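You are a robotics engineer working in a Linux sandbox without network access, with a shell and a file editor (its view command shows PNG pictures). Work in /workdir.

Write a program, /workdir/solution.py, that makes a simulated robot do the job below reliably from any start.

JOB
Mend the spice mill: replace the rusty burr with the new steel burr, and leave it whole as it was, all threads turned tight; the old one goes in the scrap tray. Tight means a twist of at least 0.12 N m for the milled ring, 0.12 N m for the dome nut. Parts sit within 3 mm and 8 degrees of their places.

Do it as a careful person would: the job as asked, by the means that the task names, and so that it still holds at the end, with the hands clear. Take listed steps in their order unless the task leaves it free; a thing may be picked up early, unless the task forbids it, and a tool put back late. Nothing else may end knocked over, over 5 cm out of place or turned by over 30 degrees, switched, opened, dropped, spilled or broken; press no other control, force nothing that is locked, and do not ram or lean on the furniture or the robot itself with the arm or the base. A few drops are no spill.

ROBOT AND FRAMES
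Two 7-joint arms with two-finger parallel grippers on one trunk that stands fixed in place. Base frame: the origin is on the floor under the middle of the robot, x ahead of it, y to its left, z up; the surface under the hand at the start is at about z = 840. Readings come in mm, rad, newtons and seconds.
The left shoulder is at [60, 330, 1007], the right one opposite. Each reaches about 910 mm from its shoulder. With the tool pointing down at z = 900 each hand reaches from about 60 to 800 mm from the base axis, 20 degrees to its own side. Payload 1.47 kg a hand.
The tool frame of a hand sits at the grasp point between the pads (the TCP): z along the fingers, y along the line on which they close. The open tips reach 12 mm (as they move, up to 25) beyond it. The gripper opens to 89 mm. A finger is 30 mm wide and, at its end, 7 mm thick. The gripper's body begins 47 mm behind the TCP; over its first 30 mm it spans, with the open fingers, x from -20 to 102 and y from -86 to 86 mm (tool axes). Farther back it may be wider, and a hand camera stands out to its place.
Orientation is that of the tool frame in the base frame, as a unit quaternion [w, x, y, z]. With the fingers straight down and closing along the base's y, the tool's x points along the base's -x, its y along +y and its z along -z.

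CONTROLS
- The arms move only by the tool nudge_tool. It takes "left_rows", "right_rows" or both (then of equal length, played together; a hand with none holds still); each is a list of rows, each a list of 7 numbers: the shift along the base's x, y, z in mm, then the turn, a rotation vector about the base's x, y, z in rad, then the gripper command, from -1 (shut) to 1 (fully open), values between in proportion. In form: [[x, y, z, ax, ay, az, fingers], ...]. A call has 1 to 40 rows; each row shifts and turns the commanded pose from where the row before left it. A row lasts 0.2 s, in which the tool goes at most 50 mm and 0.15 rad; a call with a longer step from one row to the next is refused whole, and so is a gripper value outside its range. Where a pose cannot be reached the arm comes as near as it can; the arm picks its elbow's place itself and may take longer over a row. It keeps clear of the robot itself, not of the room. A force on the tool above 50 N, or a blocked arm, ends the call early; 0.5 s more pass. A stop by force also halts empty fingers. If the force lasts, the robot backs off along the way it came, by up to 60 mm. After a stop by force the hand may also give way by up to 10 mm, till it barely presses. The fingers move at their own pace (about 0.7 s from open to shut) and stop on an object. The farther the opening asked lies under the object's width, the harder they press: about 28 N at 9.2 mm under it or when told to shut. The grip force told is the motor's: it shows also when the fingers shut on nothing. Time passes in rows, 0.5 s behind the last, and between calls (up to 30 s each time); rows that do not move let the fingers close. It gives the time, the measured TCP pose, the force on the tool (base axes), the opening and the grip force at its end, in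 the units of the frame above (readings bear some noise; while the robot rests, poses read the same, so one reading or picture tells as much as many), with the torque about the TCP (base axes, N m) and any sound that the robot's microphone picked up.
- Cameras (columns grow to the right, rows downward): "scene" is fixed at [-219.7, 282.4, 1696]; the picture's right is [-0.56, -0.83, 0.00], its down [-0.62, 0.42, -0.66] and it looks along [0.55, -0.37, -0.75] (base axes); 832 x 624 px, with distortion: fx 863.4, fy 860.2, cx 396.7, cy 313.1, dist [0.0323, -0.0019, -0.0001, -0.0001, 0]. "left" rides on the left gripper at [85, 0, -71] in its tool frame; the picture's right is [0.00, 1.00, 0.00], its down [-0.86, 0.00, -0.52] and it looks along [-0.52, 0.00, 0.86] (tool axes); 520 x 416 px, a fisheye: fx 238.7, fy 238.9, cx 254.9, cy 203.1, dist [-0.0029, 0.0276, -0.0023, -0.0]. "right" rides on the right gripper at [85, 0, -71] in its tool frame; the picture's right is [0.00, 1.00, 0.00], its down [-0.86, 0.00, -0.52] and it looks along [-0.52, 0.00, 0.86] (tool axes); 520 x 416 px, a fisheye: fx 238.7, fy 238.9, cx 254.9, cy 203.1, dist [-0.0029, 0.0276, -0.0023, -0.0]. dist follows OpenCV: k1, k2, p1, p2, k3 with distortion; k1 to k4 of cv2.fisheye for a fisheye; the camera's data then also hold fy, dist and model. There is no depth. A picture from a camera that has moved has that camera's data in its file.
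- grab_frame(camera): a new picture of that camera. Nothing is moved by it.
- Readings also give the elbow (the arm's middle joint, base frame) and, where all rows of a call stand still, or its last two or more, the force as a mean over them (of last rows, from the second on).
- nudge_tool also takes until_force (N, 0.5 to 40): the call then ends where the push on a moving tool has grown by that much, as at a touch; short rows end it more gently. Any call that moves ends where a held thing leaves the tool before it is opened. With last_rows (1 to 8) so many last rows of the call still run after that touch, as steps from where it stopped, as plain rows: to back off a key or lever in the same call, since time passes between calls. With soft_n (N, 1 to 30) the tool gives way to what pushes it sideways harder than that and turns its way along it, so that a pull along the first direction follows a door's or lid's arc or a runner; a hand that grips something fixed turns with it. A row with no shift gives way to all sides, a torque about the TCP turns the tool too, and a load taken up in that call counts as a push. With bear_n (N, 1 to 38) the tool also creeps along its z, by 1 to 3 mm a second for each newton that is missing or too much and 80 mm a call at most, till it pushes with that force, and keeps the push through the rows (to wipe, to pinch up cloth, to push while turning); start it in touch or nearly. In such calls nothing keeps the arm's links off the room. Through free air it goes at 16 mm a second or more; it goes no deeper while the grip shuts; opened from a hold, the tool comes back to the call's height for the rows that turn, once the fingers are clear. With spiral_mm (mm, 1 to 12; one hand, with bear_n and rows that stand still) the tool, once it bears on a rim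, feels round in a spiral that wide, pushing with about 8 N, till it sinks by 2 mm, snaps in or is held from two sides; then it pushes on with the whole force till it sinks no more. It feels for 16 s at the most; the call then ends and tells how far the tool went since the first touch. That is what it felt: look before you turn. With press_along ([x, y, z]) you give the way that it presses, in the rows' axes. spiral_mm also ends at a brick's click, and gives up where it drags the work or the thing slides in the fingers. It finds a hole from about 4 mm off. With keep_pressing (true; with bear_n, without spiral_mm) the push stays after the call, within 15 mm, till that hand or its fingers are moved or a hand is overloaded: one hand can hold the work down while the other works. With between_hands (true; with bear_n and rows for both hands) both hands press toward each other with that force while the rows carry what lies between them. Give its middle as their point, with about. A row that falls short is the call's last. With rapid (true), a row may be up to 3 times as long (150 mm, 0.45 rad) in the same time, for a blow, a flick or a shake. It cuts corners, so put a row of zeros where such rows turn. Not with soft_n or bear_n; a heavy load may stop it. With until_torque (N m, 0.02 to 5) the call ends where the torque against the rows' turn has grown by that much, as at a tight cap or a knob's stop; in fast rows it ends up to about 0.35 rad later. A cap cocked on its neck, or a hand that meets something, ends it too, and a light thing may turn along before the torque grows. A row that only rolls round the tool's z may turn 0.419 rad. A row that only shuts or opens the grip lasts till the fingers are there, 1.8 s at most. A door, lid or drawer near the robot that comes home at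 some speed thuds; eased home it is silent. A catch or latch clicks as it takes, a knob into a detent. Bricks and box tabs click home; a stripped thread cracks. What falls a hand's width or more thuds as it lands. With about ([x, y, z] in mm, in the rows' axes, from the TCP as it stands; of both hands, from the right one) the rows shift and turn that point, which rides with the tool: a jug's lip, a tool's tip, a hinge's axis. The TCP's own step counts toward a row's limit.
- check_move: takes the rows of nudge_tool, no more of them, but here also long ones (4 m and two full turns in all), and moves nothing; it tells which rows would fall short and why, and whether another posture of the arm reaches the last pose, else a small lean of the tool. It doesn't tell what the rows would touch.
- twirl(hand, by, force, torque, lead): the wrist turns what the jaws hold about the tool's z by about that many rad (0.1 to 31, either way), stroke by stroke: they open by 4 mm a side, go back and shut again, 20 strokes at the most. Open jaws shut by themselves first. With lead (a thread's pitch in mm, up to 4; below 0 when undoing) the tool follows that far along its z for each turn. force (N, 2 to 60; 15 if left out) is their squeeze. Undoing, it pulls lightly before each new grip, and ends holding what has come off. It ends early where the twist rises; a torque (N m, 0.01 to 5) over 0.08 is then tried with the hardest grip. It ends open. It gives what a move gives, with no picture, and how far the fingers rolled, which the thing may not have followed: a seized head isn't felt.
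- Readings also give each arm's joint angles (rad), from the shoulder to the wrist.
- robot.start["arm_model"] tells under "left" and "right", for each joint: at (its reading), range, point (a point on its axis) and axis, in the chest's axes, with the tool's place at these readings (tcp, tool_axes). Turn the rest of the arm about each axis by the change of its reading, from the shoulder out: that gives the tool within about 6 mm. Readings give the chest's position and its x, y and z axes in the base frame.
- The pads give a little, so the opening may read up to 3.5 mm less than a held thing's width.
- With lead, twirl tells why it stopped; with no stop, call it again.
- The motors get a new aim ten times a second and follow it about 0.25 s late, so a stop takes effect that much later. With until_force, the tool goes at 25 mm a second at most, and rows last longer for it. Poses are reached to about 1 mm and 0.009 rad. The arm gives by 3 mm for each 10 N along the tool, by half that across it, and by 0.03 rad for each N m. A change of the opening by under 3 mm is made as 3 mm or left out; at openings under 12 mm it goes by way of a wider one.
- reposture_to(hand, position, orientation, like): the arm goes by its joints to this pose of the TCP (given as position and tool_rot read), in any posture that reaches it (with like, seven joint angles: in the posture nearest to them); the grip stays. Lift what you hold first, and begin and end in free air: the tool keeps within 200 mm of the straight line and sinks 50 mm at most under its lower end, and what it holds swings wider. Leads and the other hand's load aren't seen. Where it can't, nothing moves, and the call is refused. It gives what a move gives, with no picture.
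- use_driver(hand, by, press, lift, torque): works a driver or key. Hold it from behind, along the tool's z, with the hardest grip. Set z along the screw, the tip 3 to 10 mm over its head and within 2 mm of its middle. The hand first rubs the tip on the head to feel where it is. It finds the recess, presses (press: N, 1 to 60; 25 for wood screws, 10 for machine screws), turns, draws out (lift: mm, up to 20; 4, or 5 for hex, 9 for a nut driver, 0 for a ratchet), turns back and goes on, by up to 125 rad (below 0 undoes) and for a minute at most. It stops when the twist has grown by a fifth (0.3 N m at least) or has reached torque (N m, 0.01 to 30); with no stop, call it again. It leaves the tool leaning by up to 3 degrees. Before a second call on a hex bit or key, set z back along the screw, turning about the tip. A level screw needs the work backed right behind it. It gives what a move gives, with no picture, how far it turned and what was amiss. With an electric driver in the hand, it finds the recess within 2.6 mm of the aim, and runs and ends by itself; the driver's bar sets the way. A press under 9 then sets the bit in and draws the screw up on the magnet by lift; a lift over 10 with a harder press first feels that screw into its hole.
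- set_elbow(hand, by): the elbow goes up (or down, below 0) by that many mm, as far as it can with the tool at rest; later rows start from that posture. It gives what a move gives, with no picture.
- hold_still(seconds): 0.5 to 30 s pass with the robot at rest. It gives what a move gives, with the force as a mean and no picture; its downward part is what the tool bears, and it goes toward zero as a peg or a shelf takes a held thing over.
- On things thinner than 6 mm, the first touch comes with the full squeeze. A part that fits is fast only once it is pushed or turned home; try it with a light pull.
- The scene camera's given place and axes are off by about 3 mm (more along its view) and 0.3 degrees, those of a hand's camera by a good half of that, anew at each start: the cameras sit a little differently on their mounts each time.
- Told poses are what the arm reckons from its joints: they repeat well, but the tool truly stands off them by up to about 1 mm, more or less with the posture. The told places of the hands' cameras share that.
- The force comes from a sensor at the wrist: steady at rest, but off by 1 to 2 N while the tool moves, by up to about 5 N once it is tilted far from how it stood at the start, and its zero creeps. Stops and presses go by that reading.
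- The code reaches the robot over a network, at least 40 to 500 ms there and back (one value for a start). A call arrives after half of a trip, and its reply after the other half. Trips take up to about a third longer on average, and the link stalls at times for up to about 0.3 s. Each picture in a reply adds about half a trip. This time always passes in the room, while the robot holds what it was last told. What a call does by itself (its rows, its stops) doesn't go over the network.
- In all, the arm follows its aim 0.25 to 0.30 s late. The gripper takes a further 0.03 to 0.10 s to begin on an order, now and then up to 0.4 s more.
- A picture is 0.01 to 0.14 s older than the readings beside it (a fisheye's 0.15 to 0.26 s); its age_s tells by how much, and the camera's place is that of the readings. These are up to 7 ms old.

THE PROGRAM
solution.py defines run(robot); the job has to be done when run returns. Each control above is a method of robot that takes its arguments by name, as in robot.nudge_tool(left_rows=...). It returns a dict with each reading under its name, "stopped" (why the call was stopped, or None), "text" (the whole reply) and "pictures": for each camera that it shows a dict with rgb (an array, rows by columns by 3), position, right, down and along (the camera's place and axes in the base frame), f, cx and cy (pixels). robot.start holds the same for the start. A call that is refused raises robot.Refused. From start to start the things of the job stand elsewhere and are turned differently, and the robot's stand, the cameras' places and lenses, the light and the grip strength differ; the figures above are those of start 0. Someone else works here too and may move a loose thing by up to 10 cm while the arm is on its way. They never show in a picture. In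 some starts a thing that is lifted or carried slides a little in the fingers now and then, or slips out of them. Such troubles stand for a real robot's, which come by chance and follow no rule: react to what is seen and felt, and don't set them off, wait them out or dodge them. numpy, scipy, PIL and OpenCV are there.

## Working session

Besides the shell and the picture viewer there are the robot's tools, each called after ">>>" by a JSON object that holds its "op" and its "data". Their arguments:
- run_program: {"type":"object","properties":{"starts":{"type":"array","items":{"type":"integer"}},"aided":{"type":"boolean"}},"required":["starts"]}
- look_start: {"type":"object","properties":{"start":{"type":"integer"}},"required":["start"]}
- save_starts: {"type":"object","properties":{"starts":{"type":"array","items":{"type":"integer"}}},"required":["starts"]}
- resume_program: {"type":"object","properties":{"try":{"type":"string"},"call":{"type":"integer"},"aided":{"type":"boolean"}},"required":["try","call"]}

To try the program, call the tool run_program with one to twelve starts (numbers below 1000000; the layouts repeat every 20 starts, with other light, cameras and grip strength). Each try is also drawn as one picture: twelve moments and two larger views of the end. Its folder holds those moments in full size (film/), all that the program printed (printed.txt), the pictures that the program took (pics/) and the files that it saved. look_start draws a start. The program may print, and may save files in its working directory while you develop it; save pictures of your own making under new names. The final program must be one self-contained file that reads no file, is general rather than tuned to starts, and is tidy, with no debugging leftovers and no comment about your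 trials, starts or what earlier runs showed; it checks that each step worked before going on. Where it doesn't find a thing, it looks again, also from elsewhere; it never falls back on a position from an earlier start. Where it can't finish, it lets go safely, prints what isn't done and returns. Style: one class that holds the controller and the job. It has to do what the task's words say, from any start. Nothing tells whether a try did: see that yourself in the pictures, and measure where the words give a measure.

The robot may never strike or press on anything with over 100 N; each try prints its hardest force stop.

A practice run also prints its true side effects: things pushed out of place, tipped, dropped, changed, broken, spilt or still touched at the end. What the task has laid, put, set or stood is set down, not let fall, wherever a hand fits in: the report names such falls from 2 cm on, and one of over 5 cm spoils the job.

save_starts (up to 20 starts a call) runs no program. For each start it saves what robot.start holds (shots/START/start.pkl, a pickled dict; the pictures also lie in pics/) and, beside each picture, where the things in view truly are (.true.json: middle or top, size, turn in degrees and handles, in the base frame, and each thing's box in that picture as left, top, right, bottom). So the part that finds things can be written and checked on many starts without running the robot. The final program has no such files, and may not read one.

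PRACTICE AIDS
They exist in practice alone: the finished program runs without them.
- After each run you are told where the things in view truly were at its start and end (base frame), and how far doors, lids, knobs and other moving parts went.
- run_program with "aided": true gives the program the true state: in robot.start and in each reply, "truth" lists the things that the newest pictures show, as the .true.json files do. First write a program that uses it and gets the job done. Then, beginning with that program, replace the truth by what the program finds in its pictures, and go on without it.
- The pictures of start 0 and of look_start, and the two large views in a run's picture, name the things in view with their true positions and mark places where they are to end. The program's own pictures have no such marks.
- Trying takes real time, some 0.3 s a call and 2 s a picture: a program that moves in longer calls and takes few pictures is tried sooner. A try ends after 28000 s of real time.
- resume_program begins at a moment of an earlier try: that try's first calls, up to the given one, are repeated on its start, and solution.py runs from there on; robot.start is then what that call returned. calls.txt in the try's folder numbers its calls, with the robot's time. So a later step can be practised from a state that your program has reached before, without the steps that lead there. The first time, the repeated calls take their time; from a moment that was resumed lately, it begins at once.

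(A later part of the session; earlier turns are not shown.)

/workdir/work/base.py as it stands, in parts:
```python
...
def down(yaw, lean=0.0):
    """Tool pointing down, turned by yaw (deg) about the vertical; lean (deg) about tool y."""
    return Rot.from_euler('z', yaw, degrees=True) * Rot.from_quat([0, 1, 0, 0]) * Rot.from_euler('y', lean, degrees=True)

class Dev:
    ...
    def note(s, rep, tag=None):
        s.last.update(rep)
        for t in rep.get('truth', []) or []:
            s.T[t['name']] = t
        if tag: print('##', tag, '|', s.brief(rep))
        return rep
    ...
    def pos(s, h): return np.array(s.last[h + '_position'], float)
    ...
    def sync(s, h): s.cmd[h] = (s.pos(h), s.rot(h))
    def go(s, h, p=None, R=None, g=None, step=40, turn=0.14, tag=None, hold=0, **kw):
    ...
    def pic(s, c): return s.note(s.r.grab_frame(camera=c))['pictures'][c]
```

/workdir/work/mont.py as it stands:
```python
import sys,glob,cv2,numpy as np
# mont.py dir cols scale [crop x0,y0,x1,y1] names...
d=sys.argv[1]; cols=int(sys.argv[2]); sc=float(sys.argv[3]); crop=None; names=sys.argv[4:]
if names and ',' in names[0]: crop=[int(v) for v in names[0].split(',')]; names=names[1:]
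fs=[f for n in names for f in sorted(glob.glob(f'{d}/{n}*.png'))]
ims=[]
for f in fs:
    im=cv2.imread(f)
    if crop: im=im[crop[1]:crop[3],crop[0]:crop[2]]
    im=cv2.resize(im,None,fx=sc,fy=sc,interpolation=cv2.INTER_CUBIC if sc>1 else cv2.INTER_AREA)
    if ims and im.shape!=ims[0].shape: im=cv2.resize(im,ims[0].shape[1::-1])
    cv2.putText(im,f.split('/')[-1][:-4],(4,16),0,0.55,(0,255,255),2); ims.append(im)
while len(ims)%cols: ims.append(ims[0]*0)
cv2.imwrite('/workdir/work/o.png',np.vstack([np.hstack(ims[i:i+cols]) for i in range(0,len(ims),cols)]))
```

View /workdir/work/o.png

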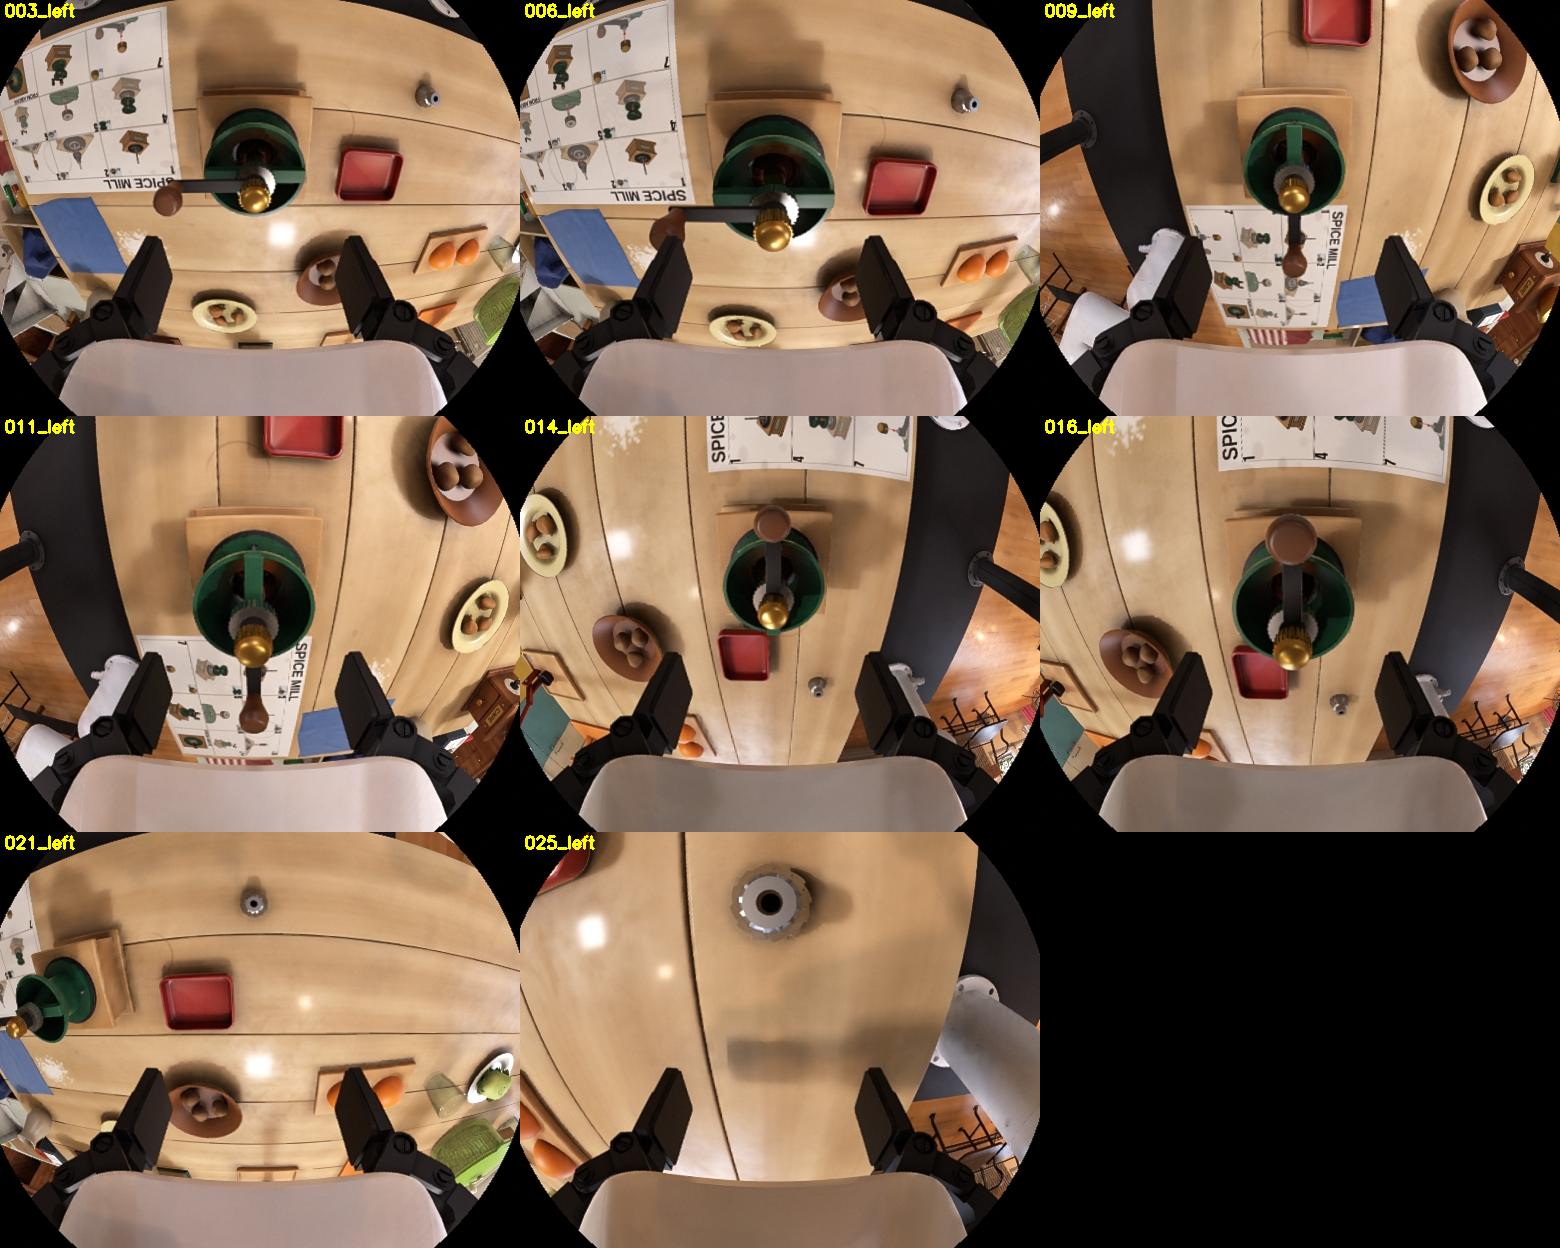

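```bash
cd /workdir; cat >> work/base.py <<'E'
    def only(s, h): s.h = h
    def brief(s, rep):
        o = 'right' if getattr(s, 'h', 'left') == 'left' else 'left'
        keep = [l.replace('left_', '').replace('right_', '') for l in rep['text'].split('\n') if not any(k in l for k in ('elbow', 'chest', 'joint angles')) and not l.startswith(o + '_')]
        return ' ; '.join(keep)
    def show(s, *names):
        for n in names:
            t = s.T[n]; print('   T', n, t['centre'], t['yaw'], t['tilt'], t['foot_top_z'])
    def call(s, name, tag=None, **kw):
        rep = s.note(getattr(s.r, name)(**kw), tag or name)
        for h in ('left', 'right'):
            if kw.get('hand') == h: s.sync(h); s.g[h] = G(s.last[h + '_width'])
        return rep
def G(w): return float(np.clip(w / 88.8 * 2 - 1, -1, 1))
def tip(w): return 12 + math.sqrt(55 ** 2 - (w / 2 - 8.9) ** 2) - 42.04
E
cat work/base.py > solution.py; cat >> solution.py <<'E'

def run(robot):
    d = Dev(robot)
    m = np.array(d.T['dome nut']['centre'])
    d.go('right', [330, -380, 1200])
    d.go('left', [m[0], m[1], 1080], down(-90), g=G(36), tag='over', hold=2)
    d.go('left', [m[0], m[1], 1025], tag='at', hold=2)
    d.pic('left')
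    d.go('left', g=G(14), tag='shut', hold=3)
    d.pic('left')
    for i in range(4):
        r = d.call('twirl', hand='left', by=-6.28, force=20, lead=-1.25)
        d.pic('left'); d.show('dome nut', 'spice mill base', 'mill crank')
        if d.last['left_grasp_force'] > 5: break
E
```

```text
(no output)
```

>>> {"op": "run_program", "data": {"starts": [13], "aided": true}}

```text
start 13: the program ran to its end; ended at 129 s after 14 calls; force stops 0; side effects: none; picture: runs/003_start13/film.png
truly, at the start (base frame, mm): new steel burr middle [291.0, 219.0, 854.0], turned -46.0 degrees; brass spacer middle [370.0, -30.0, 950.0], turned -90.0 degrees; mill hopper middle [370.0, -30.0, 943.0], turned -90.0 degrees; mill crank middle [370.0, -63.0, 1002.0], turned -90.0 degrees; milled ring middle [370.0, -30.0, 981.0], turned -90.0 degrees; dome nut middle [370.0, -30.0, 1007.0], turned -90.0 degrees; rusty burr middle [370.0, -30.0, 924.0], turned -90.0 degrees; scrap top [420.0, 140.0, 844.0], turned -90.0 degrees; spice mill base middle [370.0, -30.0, 923.0], turned -90.0 degrees; scrap tray middle [420.0, 140.0, 851.0], turned -90.0 degrees; spice mill leaflet middle [320.0, -325.0, 840.0], turned -90.0 degrees
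truly, at the end (base frame, mm): new steel burr middle [291.0, 219.0, 854.0], turned -46.0 degrees; brass spacer middle [370.0, -30.0, 950.0], turned -90.0 degrees; mill hopper middle [370.0, -30.0, 943.0], turned -90.0 degrees; mill crank middle [371.0, -63.0, 1001.0], turned -89.0 degrees; milled ring middle [370.0, -30.0, 981.0], turned -90.0 degrees; dome nut middle [370.0, -30.0, 1011.0], turned -107.0 degrees; rusty burr middle [370.0, -30.0, 924.0], turned -90.0 degrees; scrap top [420.0, 140.0, 844.0], turned -90.0 degrees; spice mill base middle [370.0, -30.0, 923.0], turned -90.0 degrees; scrap tray middle [420.0, 140.0, 851.0], turned -90.0 degrees; walnut middle [602.0, 102.0, 857.0], turned -166.0 degrees; nut bowl middle [630.0, 120.0, 859.0], turned 90.0 degrees; walnut middle [645.0, 111.0, 859.0], turned -31.0 degrees; spice mill leaflet middle [320.0, -325.0, 840.0], turned -90.0 degrees; walnut middle [630.0, 153.0, 857.0], turned 86.0 degrees; dry crust middle [746.0, -116.0, 855.0], turned -58.0 degrees
0.01, 0.01] ; width: 36.4 ; grasp_force: 0.0 ; left joints allow a turn about the tool's z of: [0.0, -6.283]
## at | clock: 6.9 ; position: [370.4, -30.7, 1024.8] ; tool_rot: [0.001, 0.706, 0.708, -0.001] ; force: [0.0, -0.2, -0.1] ; mean force: [-0.02, -0.24, -0.33] ; torque: [0.04, 0.01, 0.0] ; width: 36.4 ; grasp_force: 0.0 ; left joints allow a turn about the tool's z of: [0.0, -6.283]
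## shut | clock: 8.7 ; position: [370.5, -30.7, 1025.0] ; tool_rot: [0.001, 0.708, 0.707, -0.001] ; force: [-0.5, 0.1, 0.0] ; mean force: [-0.1, -0.17, -0.07] ; torque: [0.02, -0.08, -0.03] ; width: 21.6 ; grasp_force: 27.3 ; left joints allow a turn about the tool's z of: [0.0, -6.283]
## twirl | clock: 40.1 ; position: [370.2, -29.7, 1026.4] ; tool_rot: [0.003, -0.703, 0.711, -0.003] ; force: [-0.1, -0.1, -0.3] ; mean force: [0.08, -0.23, -0.26] ; torque: [0.03, 0.0, 0.0] ; width: 33.1 ; grasp_force: 0.0 ; fingers rolled: -6.283 ; strokes: 4
   T dome nut [370.0, -30.0, 1008.0] -106.0 0 [999.0, 1018.0]
   T spice mill base [370.0, -30.0, 923.0] -90.0 0 [840.0, 1007.0]
   T mill crank [370.0, -63.0, 1002.0] -89.0 2 [984.0, 1020.0]
## twirl | clock: 63.8 ; position: [370.2, -29.5, 1027.8] ; tool_rot: [-0.001, 0.713, 0.702, 0.003] ; force: [-0.2, 0.0, -0.5] ; mean force: [-0.29, -0.04, -0.32] ; torque: [0.02, -0.03, 0.0] ; width: 32.4 ; grasp_force: 0.2 ; fingers rolled: -6.283 ; strokes: 3
   T dome nut [370.0, -30.0, 1009.0] -106.0 0 [1000.0, 1019.0]
   T spice mill base [370.0, -30.0, 923.0] -90.0 0 [840.0, 1007.0]
   T mill crank [370.0, -63.0, 1001.0] -89.0 4 [981.0, 1021.0]
## twirl | clock: 95.9 ; position: [370.3, -30.2, 1028.8] ; tool_rot: [-0.002, 0.716, 0.698, -0.002] ; force: [0.2, -0.4, -0.5] ; mean force: [0.1, -0.26, -0.29] ; torque: [0.07, 0.03, 0.0] ; width: 32.4 ; grasp_force: 0.1 ; fingers rolled: -6.283 ; strokes: 3
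   T dome nut [370.0, -30.0, 1010.0] -106.0 0 [1001.0, 1020.0]
   T spice mill base [370.0, -30.0, 923.0] -90.0 0 [840.0, 1007.0]
   T mill crank [370.0, -63.0, 1001.0] -89.0 6 [980.0, 1021.0]
## twirl | clock: 128.4 ; position: [370.2, -29.9, 1029.5] ; tool_rot: [0.002, 0.717, 0.697, -0.001] ; force: [0.2, -0.1, -0.1] ; mean force: [0.03, -0.05, -0.14] ; torque: [0.03, 0.03, 0.0] ; width: 32.4 ; grasp_force: 0.2 ; fingers rolled: -6.283 ; strokes: 3
   T dome nut [370.0, -30.0, 1011.0] -107.0 0 [1002.0, 1021.0]
   T spice mill base [370.0, -30.0, 923.0] -90.0 0 [840.0, 1007.0]
   T mill crank [371.0, -63.0, 1001.0] -89.0 6 [980.0, 1021.0]
```

```bash
cd /workdir; cat work/base.py > solution.py; cat >> solution.py <<'E'

def run(robot):
    d = Dev(robot); d.g['left'] = G(32)
    for i in range(8):
        r = d.call('twirl', hand='left', by=-6.28, force=20, lead=-1.0)
        d.pic('left'); d.show('dome nut', 'spice mill base', 'mill crank')
        if d.last['left_grasp_force'] > 5: break
    d.go('left', d.pos('left') + [0, 0, 30], g=G(12), tag='lift', step=5)
    d.pic('left'); d.show('dome nut', 'spice mill base', 'mill crank')
    d.pic('scene')
E
```

```text
(no output)
```

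>>> {"op": "resume_program", "data": {"try": "003_start13", "call": 14, "aided": true}}

```text
start 13: the program ran to its end; ended at 212 s after 9 calls; force stops 0; side effects: sm acorn is still touched; picture: runs/004_start13/film.png
truly, at the start (base frame, mm): new steel burr middle [291.0, 219.0, 854.0], turned -46.0 degrees; brass spacer middle [370.0, -30.0, 950.0], turned -90.0 degrees; mill hopper middle [370.0, -30.0, 943.0], turned -90.0 degrees; mill crank middle [370.0, -63.0, 1002.0], turned -90.0 degrees; milled ring middle [370.0, -30.0, 981.0], turned -90.0 degrees; dome nut middle [370.0, -30.0, 1007.0], turned -90.0 degrees; rusty burr middle [370.0, -30.0, 924.0], turned -90.0 degrees; scrap top [420.0, 140.0, 844.0], turned -90.0 degrees; spice mill base middle [370.0, -30.0, 923.0], turned -90.0 degrees; scrap tray middle [420.0, 140.0, 851.0], turned -90.0 degrees; spice mill leaflet middle [320.0, -325.0, 840.0], turned -90.0 degrees
truly, at the end (base frame, mm): new steel burr middle [291.0, 219.0, 854.0], turned -46.0 degrees; brass spacer middle [370.0, -30.0, 950.0], turned -90.0 degrees; mill hopper middle [370.0, -30.0, 943.0], turned -90.0 degrees; mill crank middle [371.0, -63.0, 1001.0], turned -88.0 degrees; milled ring middle [370.0, -30.0, 981.0], turned -90.0 degrees; dome nut middle [370.0, -29.0, 1049.0], turned 82.0 degrees; rusty burr middle [370.0, -30.0, 924.0], turned -90.0 degrees; scrap top [420.0, 140.0, 844.0], turned -90.0 degrees; spice mill base middle [370.0, -30.0, 923.0], turned -90.0 degrees; scrap tray middle [420.0, 140.0, 851.0], turned -90.0 degrees; walnut middle [602.0, 102.0, 857.0], turned -166.0 degrees; spice mill leaflet middle [320.0, -325.0, 840.0], turned -90.0 degrees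; nut bowl middle [630.0, 120.0, 859.0], turned 90.0 degrees; walnut middle [645.0, 111.0, 859.0], turned -31.0 degrees; walnut middle [630.0, 153.0, 857.0], turned 86.0 degrees; blue rag middle [567.0, -408.0, 841.0], its own corners [[680.0, -497.0, 841.0], [658.0, -301.0, 841.0], [461.0, -322.0, 841.0], [483.0, -518.0, 841.0]], 100% lying open
## twirl | clock: 160.8 ; position: [370.2, -29.5, 1030.9] ; tool_rot: [0.005, 0.721, 0.693, -0.001] ; force: [0.2, -0.4, -0.4] ; mean force: [0.19, -0.47, -0.33] ; torque: [0.07, 0.04, 0.0] ; width: 32.4 ; grasp_force: 0.0 ; fingers rolled: -6.283 ; strokes: 3
   T dome nut [370.0, -30.0, 1012.0] -107.0 0 [1003.0, 1022.0]
   T spice mill base [370.0, -30.0, 923.0] -90.0 0 [840.0, 1007.0]
   T mill crank [371.0, -63.0, 1001.0] -89.0 6 [980.0, 1021.0]
## twirl | clock: 192.8 ; position: [369.9, -29.6, 1031.8] ; tool_rot: [0.007, 0.723, 0.691, 0.001] ; force: [0.1, -0.2, -0.6] ; mean force: [0.15, -0.26, -0.51] ; torque: [0.04, 0.02, -0.01] ; width: 32.4 ; grasp_force: 0.0 ; fingers rolled: -6.283 ; strokes: 3
   T dome nut [370.0, -30.0, 1013.0] -108.0 0 [1004.0, 1023.0]
   T spice mill base [370.0, -30.0, 923.0] -90.0 0 [840.0, 1007.0]
   T mill crank [371.0, -63.0, 1001.0] -89.0 6 [980.0, 1021.0]
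## twirl | clock: 209.9 ; position: [370.1, -29.3, 1036.7] ; tool_rot: [0.009, 0.66, 0.751, 0.0] ; force: [0.1, 0.1, -0.4] ; torque: [-0.02, 0.03, -0.01] ; width: 21.2 ; grasp_force: 28.2 ; fingers rolled: -3.316 ; strokes: 2 ; stopped: it has come off its thread and is still held
   T dome nut [370.0, -29.0, 1018.0] 82.0 2 [1008.0, 1028.0]
   T spice mill base [370.0, -30.0, 923.0] -90.0 0 [840.0, 1007.0]
   T mill crank [371.0, -63.0, 1001.0] -88.0 6 [980.0, 1021.0]
## lift | clock: 211.9 ; position: [370.1, -29.2, 1067.2] ; tool_rot: [0.009, 0.66, 0.751, 0.0] ; force: [0.3, -0.1, -0.8] ; torque: [0.03, 0.04, 0.0] ; width: 21.2 ; grasp_force: 28.1 ; left joints allow a turn about the tool's z of: [5.585, -0.524]
   T dome nut [370.0, -29.0, 1049.0] 82.0 2 [1039.0, 1059.0]
   T spice mill base [370.0, -30.0, 923.0] -90.0 0 [840.0, 1007.0]
   T mill crank [371.0, -63.0, 1001.0] -88.0 6 [980.0, 1021.0]
```

```bash
cd /workdir/work; ls ../runs/004_start13/pics; cat ../runs/004_start13/calls.txt | tail -12; python3 mont.py ../runs/004_start13/pics 2 3 130,110,390,340 0[12][0-9]_left
```

```text
020_left.json
020_left.png
023_left.json
023_left.png
026_left.json
026_left.png
029_left.json
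029_left.png
031_left.json
031_left.png
032_scene.json
032_scene.png
12 96.0 s grab_frame
13 128.4 s twirl
14 128.5 s grab_frame
15 160.8 s twirl
16 160.9 s grab_frame
17 192.8 s twirl
18 192.9 s grab_frame
19 209.9 s twirl
20 210.1 s grab_frame
21 211.9 s nudge_tool
22 212.0 s grab_frame
23 212.2 s grab_frame
```

View /workdir/work/o.png

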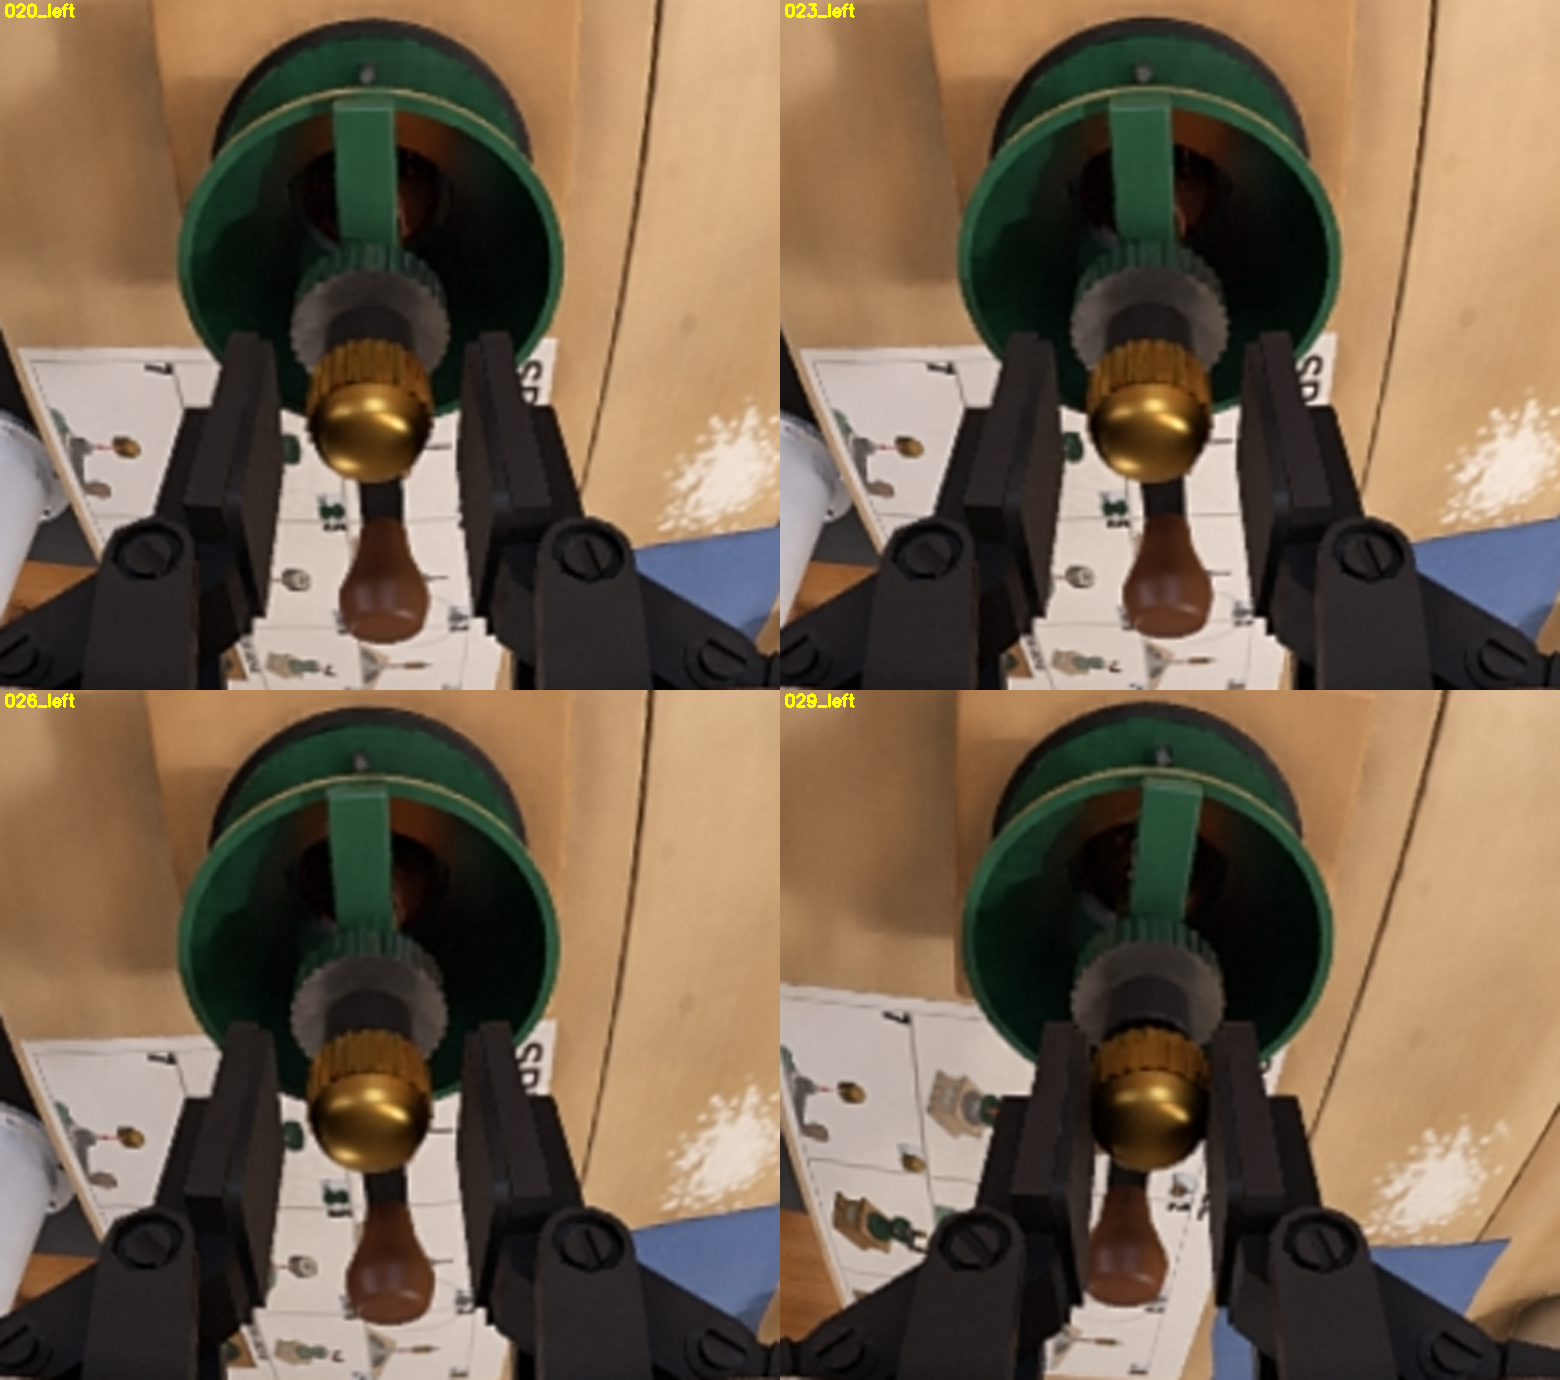

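```bash
cd /workdir; cat work/base.py > solution.py; cat >> solution.py <<'E'
import time
def run(robot):
    d = Dev(robot); d.g['left'] = G(12)
    m = np.array([370, -30]); t0 = time.time()
    def T(s): print('   real', s, round(time.time() - t0, 1), 'clock', d.last['clock'])
    d.go('left', [250, 110, 1067], down(-90)); T('a')
    d.go('left', [250, 110, 875], tag='low'); T('b')
    d.pic('left'); T('pic')
    d.go('left', [250, 110, 855], step=2, until_force=3, tag='set'); T('c')
    d.go('left', g=G(34), hold=2, tag='open')
    d.go('left', [250, 110, 900]); d.pic('left'); d.show('dome nut')
    d.go('left', [250, 110, 1060])
    d.go('left', [m[0], m[1] - 70, 1020+30], down(-90), hold=1); d.pic('left'); T('d')
    d.go('left', [m[0], m[1], 1040], down(-90), hold=1); d.pic('left')
    d.go('left', [m[0], m[1], 1012.5], down(-90), hold=1, tag='at'); d.pic('left')
    d.go('left', g=G(10), hold=3, tag='shut'); d.pic('left'); d.show('mill crank'); T('e')
    d.go('left', [m[0], m[1], 1045], step=4, tag='lift'); d.pic('left'); d.show('mill crank', 'spice mill base'); T('f')
    d.go('left', [m[0], m[1] - 60, 1045], tag='aside', hold=1); d.pic('left')
    d.pic('scene')
E
```

```text
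(no output)
```

>>> {"op": "resume_program", "data": {"try": "004_start13", "call": 23, "aided": true}}

```text
start 13: the program ran to its end; ended at 235 s after 21 calls; force stops 0; side effects: sm crank is still touched; picture: runs/005_start13/film.png
truly, at the start (base frame, mm): new steel burr middle [291.0, 219.0, 854.0], turned -46.0 degrees; brass spacer middle [370.0, -30.0, 950.0], turned -90.0 degrees; mill hopper middle [370.0, -30.0, 943.0], turned -90.0 degrees; mill crank middle [370.0, -63.0, 1002.0], turned -90.0 degrees; milled ring middle [370.0, -30.0, 981.0], turned -90.0 degrees; dome nut middle [370.0, -30.0, 1007.0], turned -90.0 degrees; rusty burr middle [370.0, -30.0, 924.0], turned -90.0 degrees; scrap top [420.0, 140.0, 844.0], turned -90.0 degrees; spice mill base middle [370.0, -30.0, 923.0], turned -90.0 degrees; scrap tray middle [420.0, 140.0, 851.0], turned -90.0 degrees; spice mill leaflet middle [320.0, -325.0, 840.0], turned -90.0 degrees
truly, at the end (base frame, mm): new steel burr middle [291.0, 219.0, 854.0], turned -46.0 degrees; brass spacer middle [370.0, -30.0, 950.0], turned -90.0 degrees; mill hopper middle [370.0, -30.0, 943.0], turned -90.0 degrees; mill crank middle [370.0, -124.0, 1033.0], turned -88.0 degrees; milled ring middle [370.0, -30.0, 981.0], turned -90.0 degrees; dome nut middle [250.0, 110.0, 850.0], turned 75.0 degrees; rusty burr middle [370.0, -30.0, 924.0], turned -90.0 degrees; scrap top [420.0, 140.0, 844.0], turned -90.0 degrees; spice mill base middle [370.0, -30.0, 923.0], turned -90.0 degrees; scrap tray middle [420.0, 140.0, 851.0], turned -90.0 degrees; spice mill leaflet middle [320.0, -325.0, 840.0], turned -90.0 degrees; walnut middle [602.0, 102.0, 857.0], turned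 -166.0 degrees; nut bowl middle [630.0, 120.0, 859.0], turned 90.0 degrees; walnut middle [645.0, 111.0, 859.0], turned -31.0 degrees; walnut middle [630.0, 153.0, 857.0], turned 86.0 degrees; dry crust middle [746.0, -116.0, 855.0], turned -58.0 degrees
   real a 2.3 clock 214.1
## low | clock: 216.5 ; position: [250.1, 109.4, 874.8] ; tool_rot: [0.002, 0.708, 0.707, -0.001] ; force: [0.2, -0.3, -0.5] ; torque: [0.05, 0.03, 0.0] ; width: 21.2 ; grasp_force: 28.1 ; left joints allow a turn about the tool's z of: [6.283, -1.396]
   real b 5.1 clock 216.5
   real pic 5.9 clock 216.5
## set | clock: 218.4 ; position: [250.4, 109.8, 867.8] ; tool_rot: [0.002, 0.708, 0.707, -0.001] ; force: [-0.1, -0.3, 0.7] ; torque: [0.06, 0.02, 0.0] ; width: 21.2 ; grasp_force: 27.8 ; left joints allow a turn about the tool's z of: [6.283, -1.396] ; stopped in row 6 (left hand): the force on the tool changed by as much as was asked; the commanded pose now lies on the row's line, as far along as the tool got
   real c 7.9 clock 218.4
## open | clock: 219.8 ; position: [250.4, 109.8, 867.8] ; tool_rot: [0.002, 0.708, 0.707, -0.001] ; force: [-0.1, -0.1, 0.2] ; mean force: [-0.08, -0.11, 0.23] ; torque: [0.04, 0.0, -0.01] ; width: 34.4 ; grasp_force: 0.1 ; left joints allow a turn about the tool's z of: [6.283, -1.396]
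   T dome nut [250.0, 110.0, 850.0] 75.0 0 [840.0, 859.0]
   real d 14.4 clock 225.3
## at | clock: 228.7 ; position: [369.2, -29.9, 1012.2] ; tool_rot: [-0.001, 0.707, 0.707, 0.002] ; force: [0.0, 0.1, -0.5] ; torque: [-0.01, 0.01, -0.01] ; width: 34.4 ; grasp_force: 0.1 ; left joints allow a turn about the tool's z of: [5.411, -0.524]
## shut | clock: 230.7 ; position: [370.1, -29.9, 1012.5] ; tool_rot: [0.0, 0.706, 0.708, 0.002] ; force: [3.0, -0.2, -0.2] ; mean force: [2.34, -0.11, -0.26] ; torque: [-0.05, 0.01, -0.01] ; width: 18.0 ; grasp_force: 19.2 ; left joints allow a turn about the tool's z of: [5.411, -0.524]
   T mill crank [371.0, -63.0, 1001.0] -88.0 5 [981.0, 1021.0]
   real e 22.5 clock 230.7
## lift | clock: 233.3 ; position: [368.8, -29.9, 1044.9] ; tool_rot: [-0.001, 0.707, 0.707, 0.002] ; force: [0.2, -0.4, -0.7] ; torque: [0.09, 0.04, -0.01] ; width: 18.0 ; grasp_force: 19.2 ; left joints allow a turn about the tool's z of: [5.411, -0.524]
   T mill crank [370.0, -63.0, 1034.0] -88.0 5 [1014.0, 1054.0]
   T spice mill base [370.0, -30.0, 923.0] -90.0 0 [840.0, 1007.0]
   real f 28.1 clock 233.3
## aside | clock: 234.7 ; position: [369.0, -89.7, 1044.7] ; tool_rot: [-0.001, 0.707, 0.707, 0.002] ; force: [0.3, 0.5, -0.4] ; torque: [-0.04, 0.05, -0.01] ; width: 18.0 ; grasp_force: 19.0 ; left joints allow a turn about the tool's z of: [6.283, -0.524]
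```

```bash
cd /workdir; cat runs/005_start13/printed.txt; ls runs/005_start13/pics/*.png
```

```text
   real a 2.3 clock 214.1
## low | clock: 216.5 ; position: [250.1, 109.4, 874.8] ; tool_rot: [0.002, 0.708, 0.707, -0.001] ; force: [0.2, -0.3, -0.5] ; torque: [0.05, 0.03, 0.0] ; width: 21.2 ; grasp_force: 28.1 ; left joints allow a turn about the tool's z of: [6.283, -1.396]
   real b 5.1 clock 216.5
   real pic 5.9 clock 216.5
## set | clock: 218.4 ; position: [250.4, 109.8, 867.8] ; tool_rot: [0.002, 0.708, 0.707, -0.001] ; force: [-0.1, -0.3, 0.7] ; torque: [0.06, 0.02, 0.0] ; width: 21.2 ; grasp_force: 27.8 ; left joints allow a turn about the tool's z of: [6.283, -1.396] ; stopped in row 6 (left hand): the force on the tool changed by as much as was asked; the commanded pose now lies on the row's line, as far along as the tool got
   real c 7.9 clock 218.4
## open | clock: 219.8 ; position: [250.4, 109.8, 867.8] ; tool_rot: [0.002, 0.708, 0.707, -0.001] ; force: [-0.1, -0.1, 0.2] ; mean force: [-0.08, -0.11, 0.23] ; torque: [0.04, 0.0, -0.01] ; width: 34.4 ; grasp_force: 0.1 ; left joints allow a turn about the tool's z of: [6.283, -1.396]
   T dome nut [250.0, 110.0, 850.0] 75.0 0 [840.0, 859.0]
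   real d 14.4 clock 225.3
## at | clock: 228.7 ; position: [369.2, -29.9, 1012.2] ; tool_rot: [-0.001, 0.707, 0.707, 0.002] ; force: [0.0, 0.1, -0.5] ; torque: [-0.01, 0.01, -0.01] ; width: 34.4 ; grasp_force: 0.1 ; left joints allow a turn about the tool's z of: [5.411, -0.524]
## shut | clock: 230.7 ; position: [370.1, -29.9, 1012.5] ; tool_rot: [0.0, 0.706, 0.708, 0.002] ; force: [3.0, -0.2, -0.2] ; mean force: [2.34, -0.11, -0.26] ; torque: [-0.05, 0.01, -0.01] ; width: 18.0 ; grasp_force: 19.2 ; left joints allow a turn about the tool's z of: [5.411, -0.524]
   T mill crank [371.0, -63.0, 1001.0] -88.0 5 [981.0, 1021.0]
   real e 22.5 clock 230.7
## lift | clock: 233.3 ; position: [368.8, -29.9, 1044.9] ; tool_rot: [-0.001, 0.707, 0.707, 0.002] ; force: [0.2, -0.4, -0.7] ; torque: [0.09, 0.04, -0.01] ; width: 18.0 ; grasp_force: 19.2 ; left joints allow a turn about the tool's z of: [5.411, -0.524]
   T mill crank [370.0, -63.0, 1034.0] -88.0 5 [1014.0, 1054.0]
   T spice mill base [370.0, -30.0, 923.0] -90.0 0 [840.0, 1007.0]
   real f 28.1 clock 233.3
## aside | clock: 234.7 ; position: [369.0, -89.7, 1044.7] ; tool_rot: [-0.001, 0.707, 0.707, 0.002] ; force: [0.3, 0.5, -0.4] ; torque: [-0.04, 0.05, -0.01] ; width: 18.0 ; grasp_force: 19.0 ; left joints allow a turn about the tool's z of: [6.283, -0.524]
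runs/005_start13/pics/034_scene.png
runs/005_start13/pics/037_left.png
runs/005_start13/pics/041_left.png
runs/005_start13/pics/045_left.png
runs/005_start13/pics/047_left.png
runs/005_start13/pics/049_left.png
runs/005_start13/pics/051_left.png
runs/005_start13/pics/053_left.png
runs/005_start13/pics/055_left.png
runs/005_start13/pics/056_scene.png
```

```bash
cd /workdir/work; python3 mont.py ../runs/005_start13/pics 3 2 130,80,390,340 037 041 045 047 051 055
```

```text
(no output)
```

View /workdir/work/o.png

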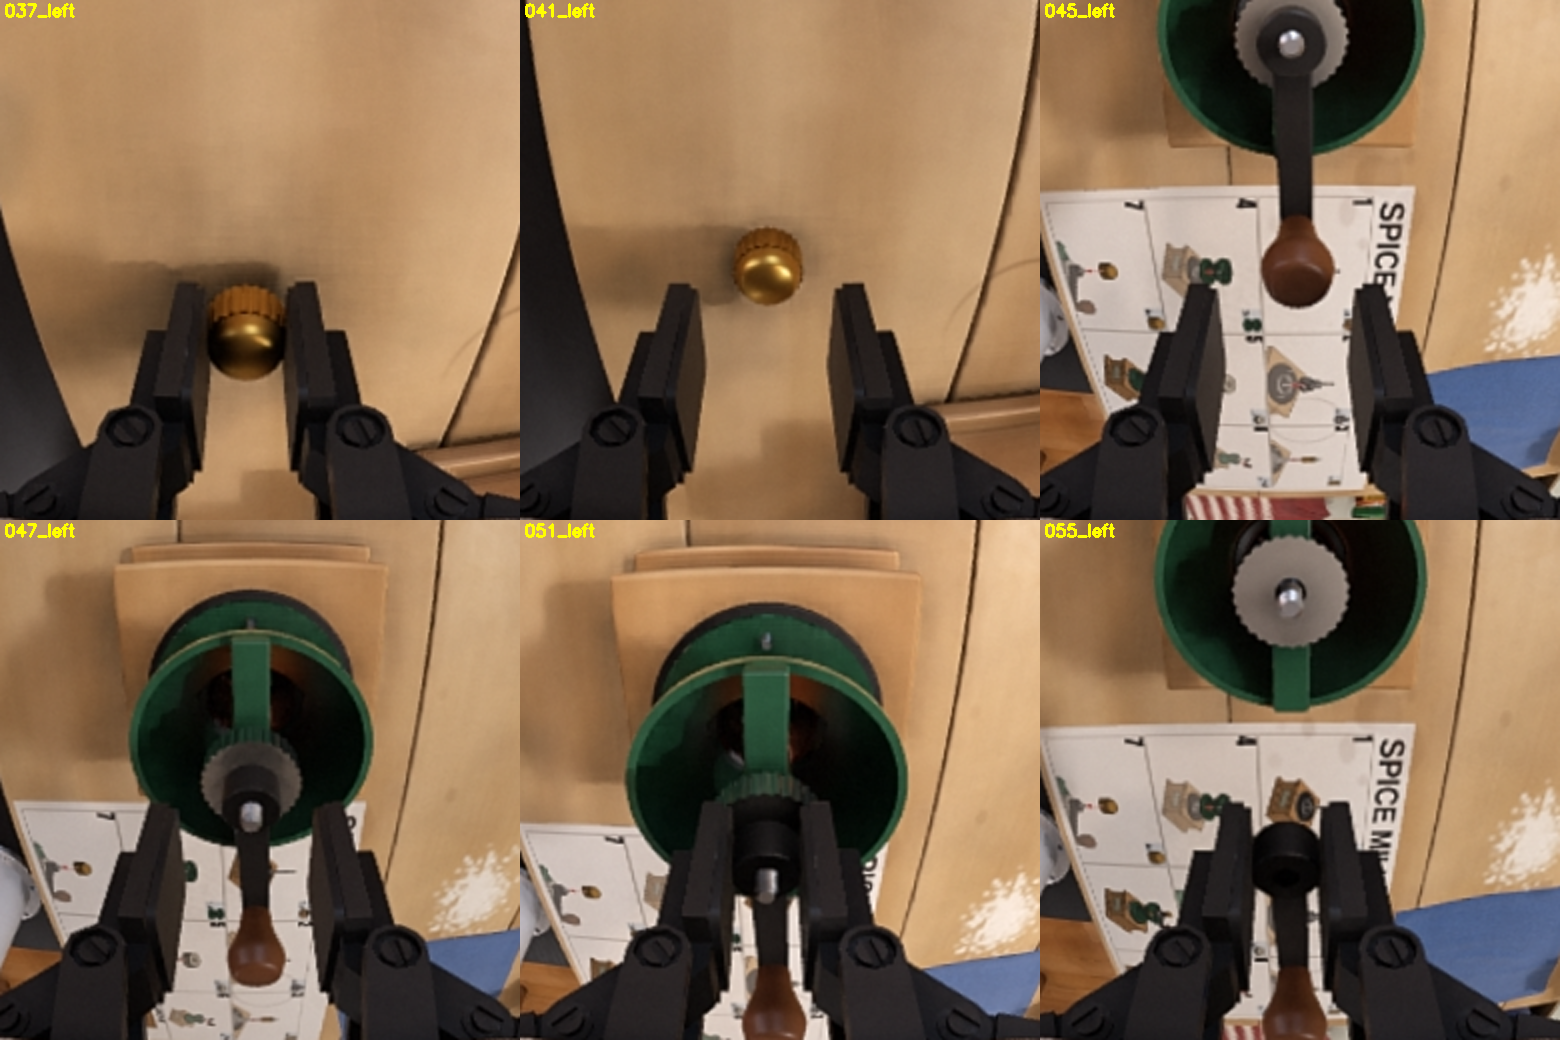

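```bash
cd /workdir/work; python3 -c "
import cv2,numpy as np
d='../runs/005_start13/pics/'
def c(n,x,y,r=32,g=0.55):
    im=cv2.imread(d+n+'.png')[y-r:y+r,x-r:x+r]
    im=(255*(im/255.)**g).astype(np.uint8)
    return cv2.resize(im,(520,520),interpolation=cv2.INTER_CUBIC)
cv2.imwrite('o.png',np.vstack([np.hstack([c('045_left',255,103),c('047_left',255,225),c('053_left',253,235)]),np.hstack([c('055_left',255,118),c('055_left',253,252),c('051_left',253,255)])]))
"
```

```text
(no output)
```

View /workdir/work/o.png

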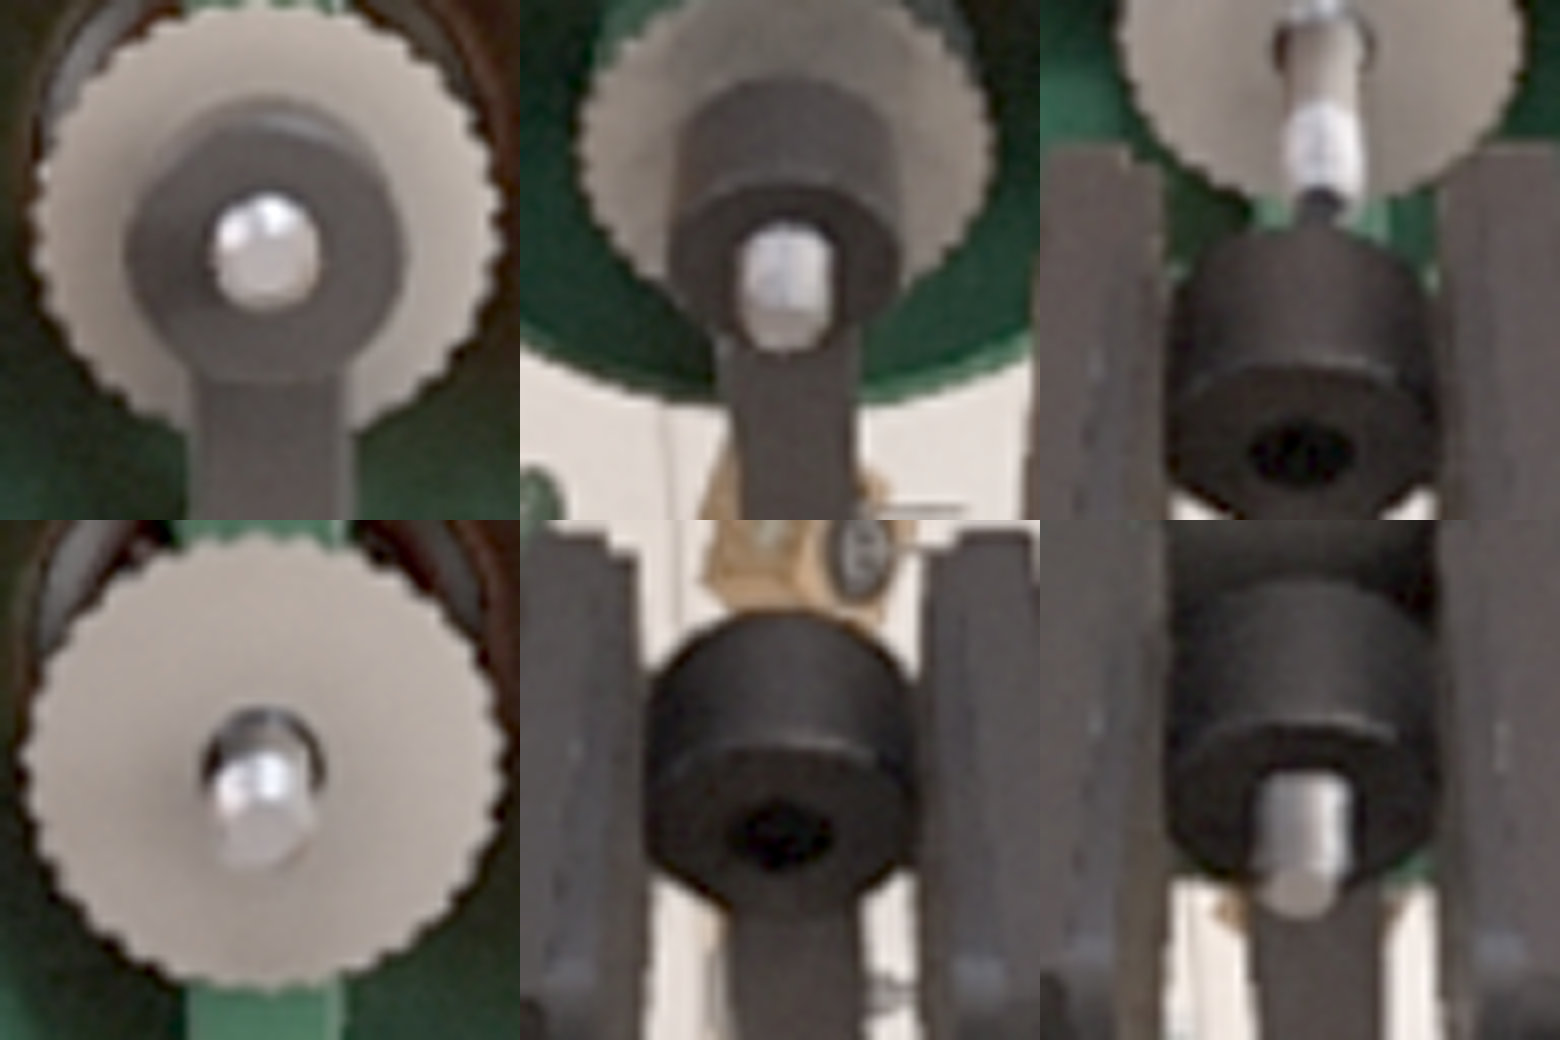

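```bash
cd /workdir; python3 - <<'E'
s=open('work/base.py').read()
s=s.replace("def G(w)","""    def rows(s, h, rows, tag=None, **kw):
        rows = [[float(v) for v in r] for r in rows]
        rep = s.note(s.r.nudge_tool(**{h + '_rows': rows}, **kw), tag)
        p, R = s.cmd[h]
        for r in rows: p = p + r[:3]; R = Rot.from_rotvec(r[3:6]) * R
        s.cmd[h] = (p, R); s.g[h] = rows[-1][6]
        if rep['stopped']: s.sync(h)
        return rep
    def q7(s, h): return s.last[h + '_joint angles'][6]
def G(w)""")
s=s.replace("'joint angles'))","'joint angles', 'joints allow'))").replace("return ' ; '.join(keep)\n    def show","return ' ; '.join(keep).replace('the force on the tool changed by as much as was asked; the commanded pose now lies on the row', 'FORCE').replace(\"'s line, as far along as the tool got\", '') + ' q7 %.2f' % s.last[getattr(s, 'h', 'left') + '_joint angles'][6]\n    def show")
open('work/base.py','w').write(s)
E
cat work/base.py > solution.py; cat >> solution.py <<'E'
import time
def run(robot):
    d = Dev(robot); d.g['left'] = G(8)
    m = np.array([370, -30]); t0 = time.time()
    def T(s): print('   real', s, round(time.time() - t0, 1), 'clock', d.last['clock'])
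    d.go('left', [370, -90, 1075], down(-90))
    d.go('left', [330, 400, 1075], down(-90))
    d.go('left', [330, 400, 880], tag='low')
    d.go('left', [330, 400, 860], step=2, until_force=4, tag='set'); d.pic('left'); d.show('mill crank')
    d.go('left', g=G(34), hold=2, tag='open')
    d.go('left', [330, 400, 910]); d.pic('left'); d.show('mill crank')
    d.go('left', [330, 400, 1060])
    d.go('left', [m[0], m[1], 1060], down(-90), g=G(42))
    d.go('left', [m[0], m[1], 1002.5], hold=1, tag='at'); d.pic('left')
    h = 'left'; C = G(20); O = G(40)
    d.rows(h, [[0]*6+[C], [0]*6+[C], [0]*6+[C]], tag='shut')
    d.go(h, d.cmd[h][0] + [2, 0, 0], hold=3, tag='x+2'); d.show('spice mill base')
    d.go(h, d.cmd[h][0] + [-2, 0, 0], hold=3, tag='back')
    T('start')
    for k in range(14):
        q = d.q7(h); back = 2.85 - q if False else None
        # wind back clockwise (seen from above) with open fingers
        a = 2.85 - q; n = int(math.ceil(abs(a) / 0.41))
        if k == 0:
            d.rows(h, [[0]*6+[O]] + [[0,0,0,0,0,-0.2,O]], tag='probe'); print('dq', d.q7(h) - q)
            sg = np.sign(d.q7(h) - q); q = d.q7(h)
        a = 2.85 - sg * q; n = int(math.ceil(abs(a) / 0.41))
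        rows = [[0,0,-1.0*(k>0),0,0,0,d.g[h]], [0]*6+[O]] + [[0,0,0,0,0,-a/n,O]] * n + [[0]*6+[O], [0]*6+[C]]
        rows += [[0,0,1.25*0.407/6.283,0,0,0.407,C]] * 14 + [[0,0,1.0,0,0,0,C]] + [[0]*6+[C]] * 2
        r = d.rows(h, rows, tag='stroke %d' % k); T('')
        if k % 3 == 2: d.pic('left')
        d.show('milled ring', 'spice mill base')
        if d.last['left_mean force'][2] > -1.2 and k > 2: break
    d.pic('left')
E
```

```text
(no output)
```

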